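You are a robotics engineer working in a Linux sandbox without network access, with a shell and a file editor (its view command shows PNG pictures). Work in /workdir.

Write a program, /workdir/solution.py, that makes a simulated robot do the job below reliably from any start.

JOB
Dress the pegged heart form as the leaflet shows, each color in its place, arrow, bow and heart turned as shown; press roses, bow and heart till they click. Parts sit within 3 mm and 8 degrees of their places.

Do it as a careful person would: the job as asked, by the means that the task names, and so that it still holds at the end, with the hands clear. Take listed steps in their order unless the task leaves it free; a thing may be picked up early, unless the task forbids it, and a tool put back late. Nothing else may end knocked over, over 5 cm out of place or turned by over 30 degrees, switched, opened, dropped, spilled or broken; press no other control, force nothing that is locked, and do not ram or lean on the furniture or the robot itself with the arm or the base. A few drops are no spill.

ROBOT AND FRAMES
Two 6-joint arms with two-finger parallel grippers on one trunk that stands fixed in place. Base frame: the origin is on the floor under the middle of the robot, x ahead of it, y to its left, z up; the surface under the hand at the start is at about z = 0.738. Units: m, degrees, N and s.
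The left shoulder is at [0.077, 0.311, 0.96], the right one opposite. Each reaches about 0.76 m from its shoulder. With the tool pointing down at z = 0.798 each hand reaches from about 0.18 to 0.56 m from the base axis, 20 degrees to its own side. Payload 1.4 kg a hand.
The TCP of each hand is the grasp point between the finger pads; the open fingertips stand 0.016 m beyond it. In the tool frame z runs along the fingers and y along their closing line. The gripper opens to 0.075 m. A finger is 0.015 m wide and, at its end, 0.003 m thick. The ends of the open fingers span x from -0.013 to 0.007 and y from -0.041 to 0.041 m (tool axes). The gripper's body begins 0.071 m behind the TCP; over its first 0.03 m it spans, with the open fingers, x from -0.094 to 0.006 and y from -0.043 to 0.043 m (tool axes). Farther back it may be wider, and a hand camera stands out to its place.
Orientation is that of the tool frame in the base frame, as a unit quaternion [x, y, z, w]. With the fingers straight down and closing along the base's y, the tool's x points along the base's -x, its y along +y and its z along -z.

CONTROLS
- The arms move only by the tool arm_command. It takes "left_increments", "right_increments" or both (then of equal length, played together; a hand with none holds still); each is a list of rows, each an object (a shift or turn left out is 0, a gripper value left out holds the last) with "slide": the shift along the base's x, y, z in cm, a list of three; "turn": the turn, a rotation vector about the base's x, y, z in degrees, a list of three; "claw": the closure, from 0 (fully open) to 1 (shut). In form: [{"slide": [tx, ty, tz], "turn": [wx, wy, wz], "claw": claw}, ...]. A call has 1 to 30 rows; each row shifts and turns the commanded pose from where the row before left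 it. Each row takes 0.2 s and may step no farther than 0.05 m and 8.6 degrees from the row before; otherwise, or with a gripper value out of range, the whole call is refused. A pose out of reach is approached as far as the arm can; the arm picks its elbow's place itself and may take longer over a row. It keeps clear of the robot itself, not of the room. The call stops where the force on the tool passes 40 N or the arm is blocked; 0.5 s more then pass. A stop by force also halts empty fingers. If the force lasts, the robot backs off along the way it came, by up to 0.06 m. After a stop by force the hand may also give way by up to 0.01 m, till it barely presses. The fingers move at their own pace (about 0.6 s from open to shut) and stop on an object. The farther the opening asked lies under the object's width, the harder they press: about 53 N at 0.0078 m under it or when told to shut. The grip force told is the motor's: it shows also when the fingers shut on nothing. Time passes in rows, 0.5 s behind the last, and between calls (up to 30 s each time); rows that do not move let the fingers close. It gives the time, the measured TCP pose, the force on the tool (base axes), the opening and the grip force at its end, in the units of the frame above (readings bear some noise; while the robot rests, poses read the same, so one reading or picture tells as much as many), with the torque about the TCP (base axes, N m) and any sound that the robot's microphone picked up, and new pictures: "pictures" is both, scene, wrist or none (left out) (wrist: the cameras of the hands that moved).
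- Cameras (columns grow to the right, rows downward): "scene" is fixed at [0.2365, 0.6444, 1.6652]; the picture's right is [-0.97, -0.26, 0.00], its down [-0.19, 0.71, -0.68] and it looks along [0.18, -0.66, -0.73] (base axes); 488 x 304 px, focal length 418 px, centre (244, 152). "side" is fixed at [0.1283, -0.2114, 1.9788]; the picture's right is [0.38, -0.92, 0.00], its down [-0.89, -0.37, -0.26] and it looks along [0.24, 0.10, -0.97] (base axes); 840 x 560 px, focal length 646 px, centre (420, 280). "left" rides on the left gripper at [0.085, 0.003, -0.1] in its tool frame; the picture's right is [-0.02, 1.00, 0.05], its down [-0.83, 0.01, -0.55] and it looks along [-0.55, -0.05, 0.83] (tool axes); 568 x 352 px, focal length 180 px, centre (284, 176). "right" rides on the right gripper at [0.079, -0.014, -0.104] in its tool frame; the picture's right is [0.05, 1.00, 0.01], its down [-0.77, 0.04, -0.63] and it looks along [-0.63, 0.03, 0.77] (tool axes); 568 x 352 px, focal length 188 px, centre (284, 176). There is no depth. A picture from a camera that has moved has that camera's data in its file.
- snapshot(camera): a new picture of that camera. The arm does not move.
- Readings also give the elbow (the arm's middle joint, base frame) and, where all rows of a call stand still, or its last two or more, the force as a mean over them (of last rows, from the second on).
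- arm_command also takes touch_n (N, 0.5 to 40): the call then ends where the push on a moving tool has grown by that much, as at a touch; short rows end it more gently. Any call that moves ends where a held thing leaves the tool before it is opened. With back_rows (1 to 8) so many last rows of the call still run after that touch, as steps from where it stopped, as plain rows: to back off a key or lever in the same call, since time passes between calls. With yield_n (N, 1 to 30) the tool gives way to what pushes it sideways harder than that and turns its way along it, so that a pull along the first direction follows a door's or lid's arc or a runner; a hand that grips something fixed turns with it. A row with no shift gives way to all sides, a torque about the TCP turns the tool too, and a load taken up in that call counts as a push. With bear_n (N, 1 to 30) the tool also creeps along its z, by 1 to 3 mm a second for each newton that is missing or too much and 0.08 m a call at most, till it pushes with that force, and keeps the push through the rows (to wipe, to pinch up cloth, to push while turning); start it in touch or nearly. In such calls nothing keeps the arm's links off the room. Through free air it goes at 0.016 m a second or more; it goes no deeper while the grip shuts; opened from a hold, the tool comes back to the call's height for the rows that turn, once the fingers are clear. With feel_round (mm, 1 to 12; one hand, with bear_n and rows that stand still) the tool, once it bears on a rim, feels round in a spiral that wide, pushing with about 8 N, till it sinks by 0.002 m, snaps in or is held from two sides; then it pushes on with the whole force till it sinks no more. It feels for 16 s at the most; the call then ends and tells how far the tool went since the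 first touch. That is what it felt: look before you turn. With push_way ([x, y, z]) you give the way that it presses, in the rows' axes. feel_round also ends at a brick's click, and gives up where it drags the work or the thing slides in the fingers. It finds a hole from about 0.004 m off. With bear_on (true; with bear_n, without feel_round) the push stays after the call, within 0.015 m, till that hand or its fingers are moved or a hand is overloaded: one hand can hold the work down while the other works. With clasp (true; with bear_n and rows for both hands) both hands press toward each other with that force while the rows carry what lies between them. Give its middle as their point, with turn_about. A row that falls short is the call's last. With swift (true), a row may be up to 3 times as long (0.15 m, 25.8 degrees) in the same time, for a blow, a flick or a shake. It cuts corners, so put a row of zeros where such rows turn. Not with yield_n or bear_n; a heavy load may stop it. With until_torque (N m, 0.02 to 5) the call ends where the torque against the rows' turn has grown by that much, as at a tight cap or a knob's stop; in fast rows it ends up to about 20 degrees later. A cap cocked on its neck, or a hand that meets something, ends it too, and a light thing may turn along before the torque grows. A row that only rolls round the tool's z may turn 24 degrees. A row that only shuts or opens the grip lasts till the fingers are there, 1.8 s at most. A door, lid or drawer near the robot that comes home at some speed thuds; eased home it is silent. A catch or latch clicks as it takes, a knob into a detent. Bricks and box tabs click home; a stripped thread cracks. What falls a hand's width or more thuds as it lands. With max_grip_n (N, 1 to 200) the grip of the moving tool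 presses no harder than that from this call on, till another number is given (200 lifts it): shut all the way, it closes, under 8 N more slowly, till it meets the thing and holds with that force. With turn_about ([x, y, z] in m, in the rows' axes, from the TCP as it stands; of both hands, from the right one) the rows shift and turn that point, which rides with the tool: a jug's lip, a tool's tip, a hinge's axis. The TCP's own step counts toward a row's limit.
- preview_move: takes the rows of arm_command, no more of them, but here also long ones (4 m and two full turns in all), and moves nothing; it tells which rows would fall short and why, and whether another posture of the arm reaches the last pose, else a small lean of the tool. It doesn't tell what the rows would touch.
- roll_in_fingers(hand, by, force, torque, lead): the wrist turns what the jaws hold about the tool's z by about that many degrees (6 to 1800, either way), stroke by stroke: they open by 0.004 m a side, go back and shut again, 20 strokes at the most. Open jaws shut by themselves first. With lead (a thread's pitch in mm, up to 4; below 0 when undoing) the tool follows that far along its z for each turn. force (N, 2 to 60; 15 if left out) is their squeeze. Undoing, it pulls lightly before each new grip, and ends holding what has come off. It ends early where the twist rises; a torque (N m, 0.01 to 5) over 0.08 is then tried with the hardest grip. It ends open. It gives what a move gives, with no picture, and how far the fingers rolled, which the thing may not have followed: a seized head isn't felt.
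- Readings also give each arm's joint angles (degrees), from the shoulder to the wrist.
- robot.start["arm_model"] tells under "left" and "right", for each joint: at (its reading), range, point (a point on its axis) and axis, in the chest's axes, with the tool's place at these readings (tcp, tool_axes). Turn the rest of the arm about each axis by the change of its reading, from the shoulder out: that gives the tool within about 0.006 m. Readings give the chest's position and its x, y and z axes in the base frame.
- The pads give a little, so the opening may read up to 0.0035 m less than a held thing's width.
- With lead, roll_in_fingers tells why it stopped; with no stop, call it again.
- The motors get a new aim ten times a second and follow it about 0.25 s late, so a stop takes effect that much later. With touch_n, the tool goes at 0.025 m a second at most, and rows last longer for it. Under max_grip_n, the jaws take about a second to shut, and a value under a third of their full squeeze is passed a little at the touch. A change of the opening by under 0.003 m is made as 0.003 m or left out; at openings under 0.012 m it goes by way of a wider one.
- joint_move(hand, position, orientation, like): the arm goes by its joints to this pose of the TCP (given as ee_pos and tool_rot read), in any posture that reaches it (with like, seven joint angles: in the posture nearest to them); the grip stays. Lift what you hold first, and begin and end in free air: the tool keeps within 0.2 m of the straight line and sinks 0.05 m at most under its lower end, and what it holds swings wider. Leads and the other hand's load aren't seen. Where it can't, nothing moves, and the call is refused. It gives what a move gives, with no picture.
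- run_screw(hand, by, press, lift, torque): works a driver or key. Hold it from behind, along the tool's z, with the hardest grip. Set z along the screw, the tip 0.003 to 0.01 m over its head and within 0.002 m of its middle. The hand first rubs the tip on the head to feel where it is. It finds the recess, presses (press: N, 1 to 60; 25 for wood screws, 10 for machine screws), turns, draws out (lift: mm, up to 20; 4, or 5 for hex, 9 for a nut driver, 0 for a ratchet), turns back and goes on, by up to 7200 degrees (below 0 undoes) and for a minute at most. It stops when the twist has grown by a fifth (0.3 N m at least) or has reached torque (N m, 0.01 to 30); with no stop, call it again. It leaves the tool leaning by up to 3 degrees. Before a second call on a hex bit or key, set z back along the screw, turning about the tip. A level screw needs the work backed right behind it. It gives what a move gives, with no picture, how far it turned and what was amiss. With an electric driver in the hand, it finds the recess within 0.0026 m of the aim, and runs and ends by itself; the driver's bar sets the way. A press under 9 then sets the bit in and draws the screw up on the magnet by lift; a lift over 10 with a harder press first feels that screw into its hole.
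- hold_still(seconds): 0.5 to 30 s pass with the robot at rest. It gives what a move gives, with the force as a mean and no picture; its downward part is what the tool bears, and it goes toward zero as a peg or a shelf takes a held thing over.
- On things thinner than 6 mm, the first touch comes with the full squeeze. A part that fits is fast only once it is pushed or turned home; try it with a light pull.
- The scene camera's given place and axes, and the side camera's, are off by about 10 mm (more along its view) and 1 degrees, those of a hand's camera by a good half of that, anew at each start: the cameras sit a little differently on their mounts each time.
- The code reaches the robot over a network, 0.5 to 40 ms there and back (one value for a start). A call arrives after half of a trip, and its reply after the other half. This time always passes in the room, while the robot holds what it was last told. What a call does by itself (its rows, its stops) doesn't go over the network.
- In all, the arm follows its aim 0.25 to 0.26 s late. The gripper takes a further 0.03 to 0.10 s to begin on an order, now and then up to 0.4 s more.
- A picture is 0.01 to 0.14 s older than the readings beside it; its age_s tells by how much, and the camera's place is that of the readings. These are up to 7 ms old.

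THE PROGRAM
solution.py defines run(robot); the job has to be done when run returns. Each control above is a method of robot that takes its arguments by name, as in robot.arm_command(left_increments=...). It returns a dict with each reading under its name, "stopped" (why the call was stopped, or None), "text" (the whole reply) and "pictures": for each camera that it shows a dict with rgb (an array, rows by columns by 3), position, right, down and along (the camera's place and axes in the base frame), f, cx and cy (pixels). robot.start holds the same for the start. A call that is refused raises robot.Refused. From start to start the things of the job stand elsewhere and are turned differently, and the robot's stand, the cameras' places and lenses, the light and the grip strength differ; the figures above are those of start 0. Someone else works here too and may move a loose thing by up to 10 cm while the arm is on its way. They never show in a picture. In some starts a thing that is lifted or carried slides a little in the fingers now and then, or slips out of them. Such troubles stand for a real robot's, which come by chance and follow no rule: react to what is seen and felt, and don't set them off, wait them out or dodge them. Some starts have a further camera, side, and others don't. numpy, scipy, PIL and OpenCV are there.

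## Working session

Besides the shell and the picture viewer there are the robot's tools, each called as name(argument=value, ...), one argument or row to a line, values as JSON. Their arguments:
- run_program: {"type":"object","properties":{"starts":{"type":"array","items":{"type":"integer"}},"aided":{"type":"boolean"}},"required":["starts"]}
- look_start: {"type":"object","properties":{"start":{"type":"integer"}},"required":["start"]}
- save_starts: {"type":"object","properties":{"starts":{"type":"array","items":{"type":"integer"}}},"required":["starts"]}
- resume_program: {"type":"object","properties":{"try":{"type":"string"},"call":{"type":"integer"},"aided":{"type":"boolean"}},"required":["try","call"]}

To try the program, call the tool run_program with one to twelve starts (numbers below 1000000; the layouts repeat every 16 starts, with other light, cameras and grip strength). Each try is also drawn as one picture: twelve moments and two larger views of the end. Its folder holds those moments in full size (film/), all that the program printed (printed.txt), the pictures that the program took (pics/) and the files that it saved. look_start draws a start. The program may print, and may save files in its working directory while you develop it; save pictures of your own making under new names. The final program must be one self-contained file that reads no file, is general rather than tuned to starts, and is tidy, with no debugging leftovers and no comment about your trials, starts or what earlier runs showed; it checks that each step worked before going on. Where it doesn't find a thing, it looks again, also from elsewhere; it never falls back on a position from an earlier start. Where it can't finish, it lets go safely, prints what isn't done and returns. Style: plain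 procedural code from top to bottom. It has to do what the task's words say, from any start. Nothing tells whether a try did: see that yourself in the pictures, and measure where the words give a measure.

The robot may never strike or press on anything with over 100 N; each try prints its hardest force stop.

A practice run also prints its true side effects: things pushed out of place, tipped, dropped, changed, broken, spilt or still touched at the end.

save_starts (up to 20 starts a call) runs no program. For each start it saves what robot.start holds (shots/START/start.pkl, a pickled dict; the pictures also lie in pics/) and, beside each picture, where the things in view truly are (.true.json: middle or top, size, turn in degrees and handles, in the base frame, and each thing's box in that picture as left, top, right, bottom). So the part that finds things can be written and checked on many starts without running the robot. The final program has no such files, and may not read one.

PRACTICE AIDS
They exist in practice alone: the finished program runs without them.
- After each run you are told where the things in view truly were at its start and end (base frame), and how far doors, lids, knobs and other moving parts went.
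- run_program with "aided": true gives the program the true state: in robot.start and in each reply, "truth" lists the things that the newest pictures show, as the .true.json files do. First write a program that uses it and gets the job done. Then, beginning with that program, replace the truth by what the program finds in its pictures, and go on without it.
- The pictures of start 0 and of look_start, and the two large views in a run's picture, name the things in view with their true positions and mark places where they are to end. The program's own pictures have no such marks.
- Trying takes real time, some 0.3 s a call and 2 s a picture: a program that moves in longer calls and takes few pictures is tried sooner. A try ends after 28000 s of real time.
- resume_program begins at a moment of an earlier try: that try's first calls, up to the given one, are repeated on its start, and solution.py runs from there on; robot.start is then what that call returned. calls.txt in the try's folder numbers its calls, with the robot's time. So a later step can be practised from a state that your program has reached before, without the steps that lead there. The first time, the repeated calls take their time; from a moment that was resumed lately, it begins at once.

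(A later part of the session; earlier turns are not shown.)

```bash
cd /workdir && ls && wc -l src/* && cat src/10_base.py src/20_arm.py
```

```text
W.py
__pycache__
a1.py
build.py
c1.py
c2.py
c3.py
c4.py
c5.py
calls.py
col.pkl
dev.py
e1.py
e2.py
e20.py
e3.py
e4.py
e5.py
e6.py
e7.py
e8.py
e9.py
e_res.py
ed.py
eps.pkl
f0.py
f1.py
f2.py
f3.py
f4.py
fake.py
formavg.npy
fviews.pkl
g0.py
g1.py
g2.py
gcams.pkl
gfit.pkl
k0.py
kin.py
last.sh
leaf.py
leaf2.py
lib.py
m.py
mont.py
o1
o2
p1.py
p2.py
p3.py
pics
plot.py
q1.py
q10.py
q11.py
q12.py
q13.py
q14.py
q15.py
q16.py
q17.py
q18.py
q19.py
q2.py
q20.py
q3.py
q4.py
q5.py
q6.py
q7.py
q8.py
q9.py
res.sh
rp.py
runs
shots
solution.py
src
src_v2
start0
t1.py
tr.py
v
vis.py
worlds
wviews.pkl
  114 src/10_base.py
   87 src/15_shapes.py
  212 src/20_arm.py
  142 src/25_space.py
  209 src/30_vision.py
  140 src/40_calib.py
  102 src/45_survey.py
  102 src/50_parts.py
  240 src/55_find.py
  186 src/60_plan.py
  169 src/70_handle.py
   88 src/80_job.py
 1791 total
"""Dresses the pegged heart form with roses, arrow, bow and heart, as the leaflet shows.

Poses are 4 x 4 matrices in the base frame. Shapes are given in mm for a kit of nominal size;
the size of the kit at hand is measured.
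"""
import itertools

import cv2
import numpy as np
from scipy.optimize import least_squares, linprog
from scipy.spatial.transform import Rotation

MM = 0.001
DEG = np.pi / 180
UP = np.array([0.0, 0.0, 1.0])
DOWN = np.diag([-1.0, 1.0, -1.0])
inv = np.linalg.inv
norm = np.linalg.norm


# ---------------------------------------------------------------- geometry

def spin(axis, angle):
    """Rotation matrix about the x (0), y (1) or z (2) axis."""
    c, s = np.cos(angle), np.sin(angle)
    if axis == 0:
        return np.array([[1, 0, 0], [0, c, -s], [0, s, c]])
    if axis == 1:
        return np.array([[c, 0, s], [0, 1, 0], [-s, 0, c]])
    return np.array([[c, -s, 0], [s, c, 0], [0, 0, 1]])


def frame(point, rotation=np.eye(3)):
    pose = np.eye(4)
    pose[:3, :3] = rotation
    pose[:3, 3] = point
    return pose


def rotation_of(vector):
    return cv2.Rodrigues(np.array(vector, float))[0]


def vector_of(rotation):
    return Rotation.from_matrix(rotation).as_rotvec()


def twist(change):
    """Pose from a shift and a rotation vector."""
    return frame(change[:3], rotation_of(change[3:6]))


def nudged(pose, change):
    """The pose shifted along, and turned about its own origin round, the base axes."""
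    return frame(pose[:3, 3] + change[:3], rotation_of(change[3:6]) @ pose[:3, :3])


def between(start, end):
    """The change that nudges one pose to another."""
    return np.r_[end[:3, 3] - start[:3, 3], vector_of(end[:3, :3] @ start[:3, :3].T)]


def raised(pose, height):
    return frame(pose[:3, 3] + height * UP, pose[:3, :3])


def carry(pose, points):
    return np.asarray(points) @ pose[:3, :3].T + pose[:3, 3]


def heading(pose):
    return np.arctan2(pose[1, 0], pose[0, 0])


def lean(pose):
    return np.arccos(np.clip(pose[2, 2], -1, 1))


def wrap(angle):
    return (angle + np.pi) % (2 * np.pi) - np.pi


def unit(vectors):
    return vectors / (norm(vectors, axis=-1, keepdims=True) + 1e-12)


def jacobian(function, x, step=1e-5):
    value = function(x)
    return value, np.array([(function(x + step * e) - value) / step for e in np.eye(len(x))]).T


def circle(radius, centre=(0, 0), count=24):
    angles = np.arange(count) * 2 * np.pi / count
    return np.c_[np.cos(angles), np.sin(angles)] * radius + centre


def layers(outline, *heights):
    """Copies of a flat outline at the given heights."""
    return np.vstack([np.c_[outline, np.full(len(outline), float(z))] for z in heights])


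def depth_in(outline, point):
    """How far a point lies inside an outline, seen from above."""
    return cv2.pointPolygonTest(outline, (float(point[0]), float(point[1])), True)


def box(xs, ys, zs):
    return np.array(list(itertools.product(xs, ys, zs)), float)


def turned(*profile):
    """Corners of a round body, from its radii and their heights."""
    return np.vstack([layers(circle(radius), height) for radius, height in profile])


# ---------------------------------------------------------------- arms

LINKS = np.array([[0, 0, 0], [20, 0, 0], [0, 0, 264], [245, 0, 60], [0, 0, -74], [0, 0, 0]]) * MM
AXES = (2, 1, 1, 1, 0, 2)
WRIST_TO_TCP = np.array([44, 0, 166.3]) * MM
LOWEST = np.array([-140, -88, -72, -178, -88, -118]) * DEG
HIGHEST = np.array([140, 118, 85, -2, 88, 118]) * DEG
FRICTION = np.array([0.35, 1.05, 1.1, 0.8, 0.5, 0.6]) * DEG        # by how much a joint trails its aim
BACKLASH = np.array([0.17, 0.09, 0.03, 0.05, 0.12, 0.07]) * DEG    # by how much a link trails its motor
FLEX = np.array([0, 0.06, 0.15, 0.3, 0.17, 0]) * DEG               # per N m of the arm's own weight
STIFFNESS = np.array([80, 80, 80, 10, 10, 10])                     # N m for each radian off the aim
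OPENING = 75 * MM


def chain(arm, joints):
    """Tool pose, joint places and joint axes of the ideal arm."""
    point, rotation, places, axes = arm["base"], np.eye(3), [], []
    for link, axis, angle in zip(LINKS, AXES, joints):
        point = point + rotation @ link
        rotation = rotation @ spin(axis, angle)
        places.append(point)
        axes.append(rotation[:, axis])
    rotation = rotation @ DOWN
    return frame(point + rotation @ WRIST_TO_TCP, rotation), np.array(places), np.array(axes)


def stance_of(arm, pose):
    """A tool pose as the arm's swing, the wrist's reach and height, and its pitch, yaw and roll."""
    wrist = pose[:3, 3] - pose[:3, :3] @ WRIST_TO_TCP - arm["base"]
    swing = np.arctan2(wrist[1], wrist[0])
    m = spin(2, -swing) @ pose[:3, :3] @ DOWN
    pitch = np.arctan2(m[0, 2], m[2, 2])
    reach = np.hypot(wrist[0], wrist[1]) - LINKS[1, 0] - LINKS[4, 2] * np.sin(pitch)
    height = wrist[2] - LINKS[4, 2] * np.cos(pitch)
    return np.array([swing, reach, height, pitch, -np.arcsin(np.clip(m[1, 2], -1, 1)), np.arctan2(m[1, 0], m[1, 1])])


def joints_of(stance):
    """Joint angles of a stance; out of reach, those of the arm stretched toward it."""
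    swing, reach, height, pitch, yaw, roll = stance
    upper, fore = LINKS[2, 2], np.hypot(LINKS[3, 0], LINKS[3, 2])
    bend = np.arccos(np.clip((reach ** 2 + height ** 2 - upper ** 2 - fore ** 2) / (2 * upper * fore), -1, 1))
    shoulder = np.arctan2(reach, height) - np.arctan2(fore * np.sin(bend), upper + fore * np.cos(bend))
    elbow = bend - np.arctan2(LINKS[3, 0], LINKS[3, 2])
    return np.array([swing, shoulder, elbow, pitch - shoulder - elbow, yaw, roll])


def joint_room(joints):
    """How far the joint nearest to an end of its range is from it."""
    return min((joints - LOWEST).min(), (HIGHEST - joints).min())


def weight_torques(arm, joints):
    pose, places, axes = chain(arm, joints)
    middles = np.vstack([(places[1:4] + places[2:5]) / 2, places[4] + 0.055 * pose[:3, 2]])
    borne = np.array([1.3, 1.0, 0.45, 1.0]) * 9.8 * (np.arange(6)[:, None] <= np.array([1, 2, 3, 5]))
    lever = borne @ middles - borne.sum(1)[:, None] * places
    return axes[:, 1] * lever[:, 0] - axes[:, 0] * lever[:, 1]


def joint_errors(arm, joints, slack, errors):
    return errors[:6] + (FLEX + np.r_[0, errors[9:13], 0]) * weight_torques(arm, joints) - BACKLASH * slack


def true_pose(arm, joints, slack=0.0, errors=None):
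    """Where the tool truly is at these readings, by the arm's measured errors."""
    errors = arm["errors"] if errors is None else errors
    pose = chain(arm, joints + joint_errors(arm, joints, slack, errors))[0]
    pose[:3, 3] += errors[6:9]
    return pose


def readings_for(arm, pose):
    """The joint readings at which the tool truly has this pose."""
    joints = joints_of(stance_of(arm, frame(pose[:3, 3] - arm["errors"][6:9], pose[:3, :3])))
    return joints - joint_errors(arm, joints, 0.0, arm["errors"])


def motion_matrix(arm, joints, point):
    """Shift of a point that rides with the tool, and the tool's turn, for a turn of each joint."""
    _, places, axes = chain(arm, joints)
    return np.vstack([np.cross(axes, point - places).T, axes.T])


def take_readings(arm, reply):
    name = arm["name"]
    signs = [-1, 1, 1, 1, 1, 1] if name == "left" else [1, 1, 1, 1, -1, -1]
    joints = (np.delete(reply[name + "_joint angles"], 2) - [0, 0, 90, 90, 90, 0]) * DEG * signs
    read = frame(reply[name + "_ee_pos"], Rotation.from_quat(reply[name + "_tool_rot"]).as_matrix())
    chest = frame(reply["chest position"], Rotation.from_matrix(np.transpose(reply["chest axes"])).as_matrix())
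    read = frame(arm["chest"]) @ inv(chest) @ read
    pose = chain(arm, joints)[0]
    weights = np.repeat([5.0, 0.5], 3)
    system = np.vstack([weights[:, None] * motion_matrix(arm, joints, pose[:3, 3]), np.eye(6)])
    joints = joints + np.linalg.lstsq(system, np.r_[weights * between(pose, read), np.zeros(6)], rcond=None)[0]
    arm["slack"] = np.clip(arm["slack"] + (joints - arm.get("joints", joints)) / BACKLASH, -1, 1)
    arm.update(joints=joints, angles=list(reply[name + "_joint angles"]), width=reply[name + "_gripper_width"])
    arm["force"] = np.array(reply[name + "_ft_force"])  #D
    arm["pose"] = true_pose(arm, joints, arm["slack"])
    if arm["load"]:
        arm["load"]["pose"] = arm["pose"] @ arm["grip"]
    arm["picture"] = reply.get("pictures", {}).get(name)
    arm["clicks"] += "snap" in reply["text"] or "click" in reply["text"]


def new_arm(robot, name):
    start = robot.start
    foot = start["arm_model"][name]["point"][0]
    arm = dict(robot=robot, name=name, side=1 if name == "left" else -1, errors=np.zeros(13), slack=np.zeros(6),
               base=np.array(start["chest position"]) + [foot[0], foot[1], 0], chest=start["chest position"],
               clicks=0, load=None, balance=np.ones(3, np.float32))
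    take_readings(arm, start)
    picture = arm["picture"]
    axes = Rotation.from_matrix(np.array([picture["right"], picture["down"], picture["along"]]).T).as_matrix()
    arm["mount"] = inv(chain(arm, arm["joints"])[0]) @ frame(picture["position"], axes)
    arm["aim"] = arm["joints"].copy()
    return arm


def rows_for(arm, aims):
    """Rows that take the commanded pose through these joint aims, each with the aim at its end."""
    rows, last = [], arm["aim"]
    for aim in aims:
        for count in itertools.count(2):
            stages = np.linspace(last, aim, count)
            steps = [between(chain(arm, a)[0], chain(arm, b)[0]) for a, b in zip(stages, stages[1:])]
            if all(norm(step[:3]) < 0.048 and norm(step[3:]) < 8.4 * DEG for step in steps):
                break
        rows += [(dict(slide=(step[:3] * 100).tolist(), turn=(step[3:] / DEG).tolist()), stage)
                 for step, stage in zip(steps, stages[1:])]
        last = aim
    return rows


def play(arm, rows, **options):
    reply = arm["robot"].arm_command(**{arm["name"] + "_increments": rows}, **options)
    take_readings(arm, reply)
    return reply


def reset_aim(arm):
    """Sets the commanded pose to the present one, so that it is known exactly."""
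    arm["aim"] = np.clip(arm["joints"], LOWEST + 0.3 * DEG, HIGHEST - 0.3 * DEG)
    pose = chain(arm, arm["aim"])[0]
    try:
        take_readings(arm, arm["robot"].joint_move(hand=arm["name"], position=pose[:3, 3].tolist(), like=arm["angles"],
                                                   orientation=Rotation.from_matrix(pose[:3, :3]).as_quat().tolist()))
    except arm["robot"].Refused:
        arm["aim"] = arm["joints"].copy()


def command(arm, aims, width=None, picture=False):
    """Plays joint aims, a row apart. A stop of the robot is raised."""
    aims = [np.clip(aim, LOWEST + 0.3 * DEG, HIGHEST - 0.3 * DEG) for aim in aims]
    while aims:
        rows, aims = map(list, zip(*rows_for(arm, aims)))
        if width is not None:
            rows[0]["claw"] = float(np.clip(1 - width / OPENING, 0, 1))
        reply = play(arm, rows[:30], pictures="wrist" if picture and len(rows) <= 30 else "none")
        arm["aim"], aims = aims[:30][-1], aims[30:]
        if reply["stopped"] or "out of reach" in reply["text"]:
            reset_aim(arm)
        if reply["stopped"]:
            raise RuntimeError(reply["stopped"])


def stay(arm, rows=1, **options):
    command(arm, [arm["aim"]] * rows, **options)


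def follow(arm, path, rest=1, **options):
    """Goes through joint readings, aiming each joint ahead by what its friction holds back, and ends without strain."""
    aims, last, lead = [], arm["joints"], np.zeros(6)
    for joints in path:
        lead = np.where(np.abs(joints - last) > 0.05 * DEG, FRICTION * np.sign(joints - last), 0.8 * lead)
        aims.append(joints + lead)
        last = joints
    command(arm, aims + aims[-1:] * rest + [last], **options)


def glide(arm, goal, step=0.012, **options):
    """Takes the tool along a straight line."""
    start = arm["pose"]
    change = between(start, goal)
    count = int(max(norm(change[:3]) / step, norm(change[3:]) / (5 * DEG))) + 1
    follow(arm, [readings_for(arm, nudged(start, change * (i + 1) / count)) for i in range(count)], **options)


def shift_joints(arm, change, **options):
    """Turns some joints a little, while friction holds the others."""
    aim = arm["aim"] + change
    command(arm, [aim + np.sign(change) * FRICTION] * 3 + [aim], **options)


def steer(arm, grip, goal, lever, tolerance, above=0.0):
    """Brings a frame that rides with the tool to a goal, by the shoulder and the wrist, whose joints move finely.

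    The heading counts as at the end of the lever. Told to stay above the goal, it stops where the shoulder alone can
    let the frame down on it."""
    weights = np.array([1, 1, 1, 0, 0, lever])
    tolerances = np.r_[1, 1.5 * MM + above / 4, 1, [tolerance] * 3]
    for _ in range(8):
        pose = arm["pose"] @ grip
        effect = weights[:, None] * motion_matrix(arm, arm["joints"], pose[:3, 3]) * [0, 1, 0, 1, 1, lever > 0]
        change = np.linalg.lstsq(effect, weights * between(pose, goal), rcond=1e-6)[0]
        change[1] += above / effect[2, 1]
        misses = np.abs(change) * norm(effect, axis=0) / tolerances
        if misses.max() < 1:
            break
        shift_joints(arm, np.clip(0.8 * change * (misses > 0.7), -4 * DEG, 4 * DEG))
    note("steered", _, misses)  #D
```

```bash
cd /workdir && cat src/25_space.py src/60_plan.py
```

```text
# ---------------------------------------------------------------- keeping clear

def tool_turn(yaw, tilt=0.0, bank=0.0):
    """The hand pointing down and facing the yaw, with its fingers tilted ahead and banked sideways."""
    return spin(2, yaw) @ spin(0, bank) @ spin(1, -tilt) @ DOWN


def bearing(arm, point):
    return np.arctan2(point[1] - arm["base"][1], point[0] - arm["base"][0])


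def block(pose, half_sizes, radius=0.0):
    """An obstacle: a box, widened by a radius along its x and y."""
    return np.r_[inv(pose)[:3].ravel(), half_sizes, radius]


def blocks_of(kind, pose, scale):
    blocks = []
    for a, b, radius, bottom, top in BULK[kind]:
        run, size = np.subtract(b, a), scale * MM
        middle = frame(np.r_[a + run / 2, (bottom + top) / 2] * size, spin(2, np.arctan2(run[1], run[0])))
        blocks.append(block(pose @ middle, np.array([norm(run), 0, top - bottom]) * size / 2, radius * size))
    return blocks


def gaps_to(blocks, balls):
    """For each block, its distance from the nearest ball (x, y, z, radius)."""
    blocks = np.asarray(blocks)
    local = blocks[:, :12].reshape(-1, 3, 4) @ np.c_[balls[:, :3], np.ones(len(balls))].T
    x, y, z = (np.abs(local) - blocks[:, 12:15, None]).transpose(1, 0, 2)
    flat = np.hypot(x.clip(0), y.clip(0)) + np.maximum(x, y).clip(None, 0) - blocks[:, 15:]
    return (np.hypot(flat.clip(0), z.clip(0)) + np.maximum(flat, z).clip(None, 0) - balls[:, 3]).min(1)


def finger_balls():
    z = np.array([16, 8, 0, -8, -16, -26, -36, -46, -56, -70])
    thick, back = np.interp(-z, [-16, 6, 16, 51, 56], [3, 5, 7, 22, 24]), np.interp(-z, [-16, 31, 65], [-8, -45, -68])
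    edge = np.interp(-z, [31, 72], [3, 24])
    corners = [(8 + 0 * z, 0 * z), (8 + 0 * z, thick), (back, 0 * z), (back, edge), (4 + back / 2, (thick + edge) / 2)]
    return np.vstack([np.c_[x, y, z, 0 * z] for x, y in corners]) * MM


FINGER = finger_balls()
PALM = np.array([[x, y, -91, 20] for x in (-14, -44, -74) for y in (-34, 0, 34)]
                + [[-44, 0, -130, 32], [-44, 0, -166, 45], [20, 0, -112, 12], [50, 0, -108, 12]]) * MM


def arm_balls(arm, joints, width):
    """The arm and its hand as balls."""
    pose = true_pose(arm, joints)
    finger = FINGER + [0, width / 2, 0, 0]
    hand = np.vstack([finger, finger * [1, -1, 1, 1], PALM, np.r_[arm["mount"][:3, 3], 20 * MM]])
    _, shoulder, elbow, wrist = chain(arm, joints)[1][:4]
    limbs = np.vstack([np.linspace(shoulder, elbow, 5)[3:], np.linspace(elbow, wrist, 5)[1:]])
    return np.vstack([np.c_[carry(pose, hand[:, :3]), hand[:, 3]], np.c_[limbs, np.full(len(limbs), 50 * MM)]])


def part_balls(kind, pose, scale):
    """Points on a part's surface."""
    points = np.vstack([layers(circle(radius, centre, 8), bottom, top) for a, b, radius, bottom, top in BULK[kind]
                        for centre in np.linspace(a, b, 1 + int(norm(np.subtract(a, b)) / 20))])
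    return np.c_[carry(pose, points * scale * MM), np.zeros(len(points))]


def other_arm(world, arm):
    return world["arms"]["left" if arm["name"] == "right" else "right"]


def obstacles(world, arm, apart_from=()):
    """All that an arm has to keep clear of."""
    other = other_arm(world, arm)
    chest = (arm["base"] + other["base"]) / 2
    blocks = [block(frame([0, 0, world["table"] - 0.5]), [2, 2, 0.5]),
              block(frame(chest - [0.06, 0, 0.13]), [0.166, 0.441, 0.042]),
              block(frame(chest - [0.06, 0, 0]), [0, 0, 1], 0.04)] + world["furniture"]
    blocks += [block(frame(each["base"] - [0, 0, 0.03]), [0, 0, 0.08], 0.05) for each in (arm, other)]
    if not any(thing is other for thing in apart_from):
        balls = arm_balls(other, other["joints"], other["width"])[2 * len(FINGER):]
        blocks += [block(frame(ball[:3]), [0, 0, ball[3]], ball[3]) for ball in balls]
        blocks.append(block(other["pose"] @ frame([-0.02, 0, -0.028]), [0.03, 0.055, 0.044]))
    if "scale" in world:
        blocks += blocks_of("form", world["form"], world["scale"])
    for part in world["parts"]:
        if part is not arm["load"] and not any(part is thing for thing in apart_from):
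            blocks += blocks_of(part["kind"], part["pose"], world["scale"])
    return np.array(blocks)


def clearance(world, arm, blocks, joints, width):
    balls = arm_balls(arm, joints, width)
    if arm["load"]:
        balls = np.vstack([balls, part_balls(arm["load"]["kind"], true_pose(arm, joints) @ arm["grip"], world["scale"])])
    return gaps_to(blocks, balls).min()


def stance_path(arm, stances):
    """Joint readings, a row apart, along straight lines between stances."""
    path = []
    for a, b in zip(stances, stances[1:]):
        rows = max(np.hypot((b[0] - a[0]) * (max(a[1], b[1]) + 0.05), norm(b[1:3] - a[1:3])) / 0.04,
                   (abs(b[0] - a[0] + b[5] - a[5]) + norm(b[3:5] - a[3:5])) / (7.5 * DEG))
        for share in np.linspace(0, 1, int(np.ceil(rows)) + 1)[1:]:
            stance = a + (b - a) * share
            stance[1] = min(stance[1], np.sqrt(max(0.5155 ** 2 - stance[2] ** 2, 0)))
            path.append(joints_of(stance))
    return path


def travel(world, arm, goal, width=None, rest=1, **options):
    """Takes the hand through free air to a pose: directly, or else up, across and down."""
    reset_aim(arm)
    blocks, span = obstacles(world, arm), max(arm["width"], width or 0)
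    ends = [stance_of(arm, chain(arm, joints)[0]) for joints in (arm["joints"], readings_for(arm, goal))]
    heights = [pose[2, 3] - world["table"] for pose in (arm["pose"], goal)]
    best = None
    for height, reach in ((0, 1), (0.14, 1), (0.19, 1), (0.19, 0.3), (0.25, 0.25), (0.32, 0.22)):
        above = [end + np.eye(6)[2] * max(height - now, 0) for end, now in zip(ends, heights)]
        drawn_in = [np.r_[end[0], min(end[1], reach), end[2:]] for end in above]
        across = stance_path(arm, [above[0], drawn_in[0], drawn_in[1], above[1]])
        path = stance_path(arm, [ends[0], above[0]]) + across + stance_path(arm, [above[1], ends[1]])
        checks = [joints_of(above[0])] + across
        checks += [(a + b) / 2 for a, b in zip(checks, checks[1:])]
        room = min(clearance(world, arm, blocks, joints, span) for joints in checks)
        if best is None or room > best[0] + 2 * MM:
            best = room, path
        if room > 0.022:
            break
    if best[0] < 0:
        raise RuntimeError("the arm's way is not free")
    path = [arm["joints"]] + best[1]
    if len(path) > 1:
        path.insert(-1, 0.3 * path[-2] + 0.7 * path[-1])
        path.insert(1, 0.6 * path[0] + 0.4 * path[1])
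    follow(arm, path[1:] or path, rest, width=width, **options)


def park(world, arm):
    point = arm["base"] + [0.19, 0.2 * arm["side"], 0.03]
    if norm(arm["pose"][:3, 3] - point) > 0.04:
        travel(world, arm, frame(point, tool_turn(bearing(arm, point))), rest=0)


# ---------------------------------------------------------------- choosing grasps

# Ways to grip the flat parts: the point between the fingers (mm), the fingertips' height, the hand's heading
# in the part's frame, the part's width there, and a cost.
GRIPS = {"heart": [((0, 0), 4, 0, 45, 0.1), ((-6.2, 3.3), 4, 44.4, 44, 0), ((6.2, 3.3), 4, -44.4, 44, 0),
                   ((0, 9), 4, 90, 51, 0.8)],
         "bow": [((0, 0), 6.5, 0, 21, 0), ((0, 0), 6.5, 15, 21, 0.4), ((0, 0), 6.5, -15, 21, 0.4),
                 ((0, -8), 5, 90, 68.5, 1.5), ((24.7, -3.5), 6, -32, 20, 2.5), ((-24.7, -3.5), 6, 32, 20, 2.5)],
         "arrow": [((x, 0), 3.5, 0, 16.4, 0) for x in (0, 25, -25, 45, -45, 65, -65)]}


def grasps(world, arm, kind, pose):
    """Tool poses that hold a part which lies so, each with the part's width there and a cost."""
    size = world["scale"] * MM
    if kind != "rose":
        for ((x, y), tip, yaw, width, cost), back, tilt in itertools.product(GRIPS[kind], (0, 180), range(-20, 46, 5)):
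            height = (tip + 15 * np.cos(tilt * DEG) + 7 * abs(np.sin(tilt * DEG))) * MM
            if width * size < OPENING - 4 * MM:
                yield (pose @ frame([x * size, y * size, height], tool_turn((yaw + back) * DEG, tilt * DEG)),
                       width * size, cost + ((tilt - 5) / 30) ** 2)
        return
    point = carry(pose, UP * BLOOM_HEIGHT * size)
    ground = part_balls("rose", pose, world["scale"])[:, 2].min()
    if np.sin(lean(pose)) < 0.2:
        yaws = bearing(arm, point) + np.arange(-105, 106, 15) * DEG
    else:
        yaws = np.arctan2(pose[1, 2], pose[0, 2]) + np.array([0, np.pi])
    for yaw, tilt in itertools.product(yaws, [*range(-45 if lean(pose) > 0.2 else -20, 46, 5), 48]):
        tool = frame(point, tool_turn(yaw, tilt * DEG))
        sunk = ground + 4 * MM - carry(tool, FINGER[:, :3])[:, 2].min()
        back = max(sunk / np.cos(tilt * DEG), 6 * MM if tilt > 40 else 0)
        yield tool @ frame([0, 0, -back]), BLOOM_WIDTH * size, 0


def opening_for(width):
    return min(width + 12 * MM, OPENING)


def best_opening(world, arm, part, tool, width):
    """The opening that leaves the fingers the most room, both inside and outside."""
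    blocks, joints = obstacles(world, arm, (part, *world["arms"].values())), readings_for(arm, tool)

    def crowding(opening):
        gaps = np.r_[(opening - width) / 2, gaps_to(blocks, arm_balls(arm, joints, opening)[:2 * len(FINGER)])]
        return np.exp(-gaps / (4 * MM)).sum() + 2 * opening
    return min(np.linspace(opening_for(width), OPENING, 12), key=crowding)


def awkwardness(arm, blocks, tool, width):
    """The cost of coming down to a tool pose; infinite where the arm can't."""
    joints = readings_for(arm, tool)
    room = np.minimum(joints - LOWEST, HIGHEST - joints) - np.array([2, 2, 2, 4, 4, 4]) * DEG
    if room.min() < 0:
        return np.inf
    balls = arm_balls(arm, joints, opening_for(width))
    gaps = gaps_to(blocks, balls)
    near = blocks[gaps < 0.06]
    if gaps.min() < 1 * MM or min(gaps_to(near, balls + [0, 0, up, 0]).min() for up in (0.012, 0.025, 0.04)) < 1 * MM:
        return np.inf
    return (3 * np.exp(-gaps / (4 * MM)).sum() + np.exp(-room / (10 * DEG)).sum()
            + 0.3 * (joints[5] / (90 * DEG)) ** 2 + (joints[4] / (40 * DEG)) ** 2)


def holds(world, arm, part, pose):
    """The ways for an arm to pick up a part that lies so, cheapest first: cost, tool pose, width."""
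    blocks, best = obstacles(world, arm, (part, *world["arms"].values())), {}
    for index, (tool, width, cost) in enumerate(grasps(world, arm, part["kind"], pose)):
        cost += awkwardness(arm, blocks, tool, width)
        key = tuple(np.round(pose[:3, 2] @ tool[:3, :3] * 20)) if part["kind"] == "rose" else index
        if cost < best.get(key, (np.inf,))[0]:
            best[key] = cost, tool, width
    return sorted(best.values(), key=lambda hold: hold[0])


def setting(arm, blocks, kind, grip, width, target):
    """The best way to bring a held part to a target: the cost, and the part's pose, which for a rose may be turned."""
    targets = [target]
    if kind == "rose":
        ahead = heading(target @ inv(grip)) + np.pi
        targets = [nudged(target, np.r_[0, 0, 0, 0, 0, bearing(arm, target[:3, 3]) - ahead + turn])
                   for turn in np.arange(-105, 106, 15) * DEG]
    return min(((awkwardness(arm, blocks, each @ inv(grip), width), each) for each in targets), key=lambda way: way[0])


def slant_of(grip):
    """The hand's tilt at which a rose that it holds so is upright."""
    return np.arctan2(-grip[0, 2], -grip[2, 2])


def direct_move(world, part, pose, target):
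    """The best way for one arm to take a part from a pose to its place, or None."""
    moves = []
    for arm in world["arms"].values() if lean(pose) < 15 * DEG else ():
        blocks = obstacles(world, arm, (part, *world["arms"].values()))
        for cost, tool, width in holds(world, arm, part, pose):
            grip = inv(tool) @ pose
            if part["kind"] == "rose":
                # The camera has to see the socket under the bloom.
                slant = slant_of(grip) / DEG
                cost += ((slant - 22) / (18 if slant > 22 else 10)) ** 2 if 3 < slant < 50 else np.inf
            if part["kind"] == "arrow":
                # The camera should look down on the nearer hole.
                cost += ((grip[0, 3] + 0.045) / 0.04) ** 2
            if cost < min([move["cost"] for move in moves], default=np.inf):
                extra, goal = setting(arm, blocks, part["kind"], grip, width, target)
                if extra < np.inf:
                    moves.append(dict(cost=cost + extra, arm=arm, part=part, grip=grip, width=width, goal=goal))
    return min(moves, key=lambda move: move["cost"], default=None)


def free_spots(world, part):
    """Level poses on the board or the table with room round them for this part, in random order."""
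    kind, chance = part["kind"], world["chance"]
    blocks = obstacles(world, world["arms"]["left"], (part, *world["arms"].values()))[1:]
    low, high = world["board outline"].min(0) - 0.12, world["board outline"].max(0) + 0.12
    for _ in range(4000):
        pose = resting(world, kind, np.r_[chance.uniform(low, high), 0], spin(2, chance.uniform(0, 2 * np.pi)))
        balls = part_balls(kind, pose, world["scale"])
        rim = cv2.convexHull(np.float32(balls[:, :2]))[:, 0]
        depths = np.array([depth_in(world["board outline"], point) for point in rim])
        if ((depths.min() > 0.012 or depths.max() < -0.012) and gaps_to(blocks, balls).min() > 0.022
                and min(depth_in(world["table outline"], point) for point in rim) > 0.05):
            yield pose


def laying(world, arm, blocks, part, grip, width, spot, upset):
    """The best way to set a held part down at a spot: the cost, its pose when let go, and that in which it will lie.

    A rose is set upright; one that is upset is turned far enough to tip onto its side."""
    if part["kind"] != "rose":
        return awkwardness(arm, blocks, spot @ inv(grip), width), spot, spot
    slant, ways = slant_of(grip), [(np.inf, spot, spot)]
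    tilts = np.sign(slant) * np.array([48, 42, 36, 30]) * DEG if upset else [slant - np.clip(slant, -6 * DEG, 6 * DEG)]
    for tilt, turn in itertools.product(tilts, np.arange(-100, 101, 25) * DEG):
        pose = resting(world, "rose", spot[:3, 3], tool_turn(bearing(arm, spot[:3, 3]) + turn, tilt) @ grip[:3, :3])
        if lean(pose) < 103 * DEG:
            cost = awkwardness(arm, blocks, raised(pose, 2 * MM) @ inv(grip), width) + (lean(pose) / (80 * DEG)) ** 6
            tipped = spin(2, np.arctan2(pose[1, 2], pose[0, 2])) @ spin(1, 62 * DEG)
            ways.append((cost, pose, resting(world, "rose", spot[:3, 3], tipped) if upset else spot))
    return min(ways, key=lambda way: way[0])


def onward_cost(world, part, pose, target):
    """How hard it will be to go on with a part that lies so."""
    if lean(pose) > 15 * DEG:
        return min([cost + (slant_of(inv(tool) @ pose) / (30 * DEG)) ** 2 for arm in world["arms"].values()
                    for cost, tool, _ in holds(world, arm, part, pose)], default=np.inf)
    move = direct_move(world, part, pose, target)
    if move:
        return move["cost"]
    off = between(pose, target)
    return 30 + 30 * norm(off[:3]) + 10 * abs(off[5]) * (part["kind"] != "rose")


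def relay_move(world, part, target):
    """The best way to put a part down where it can be taken better, or None. It may be in a hand already."""
    upset, takings, moves = lean(part["pose"]) > 115 * DEG, [], []
    for arm in world["arms"].values():
        blocks = obstacles(world, arm, (part, *world["arms"].values()))
        if arm["load"] is part:
            takings = [(0, arm, blocks, arm["grip"], arm["width"])]
            upset = part["kind"] == "rose" and abs(slant_of(arm["grip"])) > 70 * DEG
            break
        takings += [(cost, arm, blocks, inv(tool) @ part["pose"], width)
                    for cost, tool, width in holds(world, arm, part, part["pose"])[:25]]
    for spot in itertools.islice(free_spots(world, part), 250 if takings else 0):
        best = dict(cost=np.inf)
        for cost, arm, blocks, grip, width in sorted(takings, key=lambda taking: taking[0]):
            if cost + 1 < best["cost"] and norm((spot[:3, 3] - arm["base"])[:2]) < 0.66:
                extra, goal, rest = laying(world, arm, blocks, part, grip, width, spot, upset)
                if cost + extra < best["cost"]:
                    best = dict(cost=cost + extra, arm=arm, part=part, grip=grip, width=width, goal=goal, rest=rest)
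        least = min([move["cost"] for move in moves], default=np.inf)
        if best["cost"] < np.inf:
            best["cost"] += 2 * norm(spot[:3, 3] - part["pose"][:3, 3])
            best["cost"] += onward_cost(world, part, best["rest"], target) if best["cost"] < least else 0
            moves.append(best)
        if len(moves) > 20 and least < 25:
            break
    return min([move for move in moves if move["cost"] < np.inf], key=lambda move: move["cost"], default=None)


def place_of(world, spot):
    return frame(np.array(spot[:3]) * world["scale"] * MM, spin(2, spot[3]))
```

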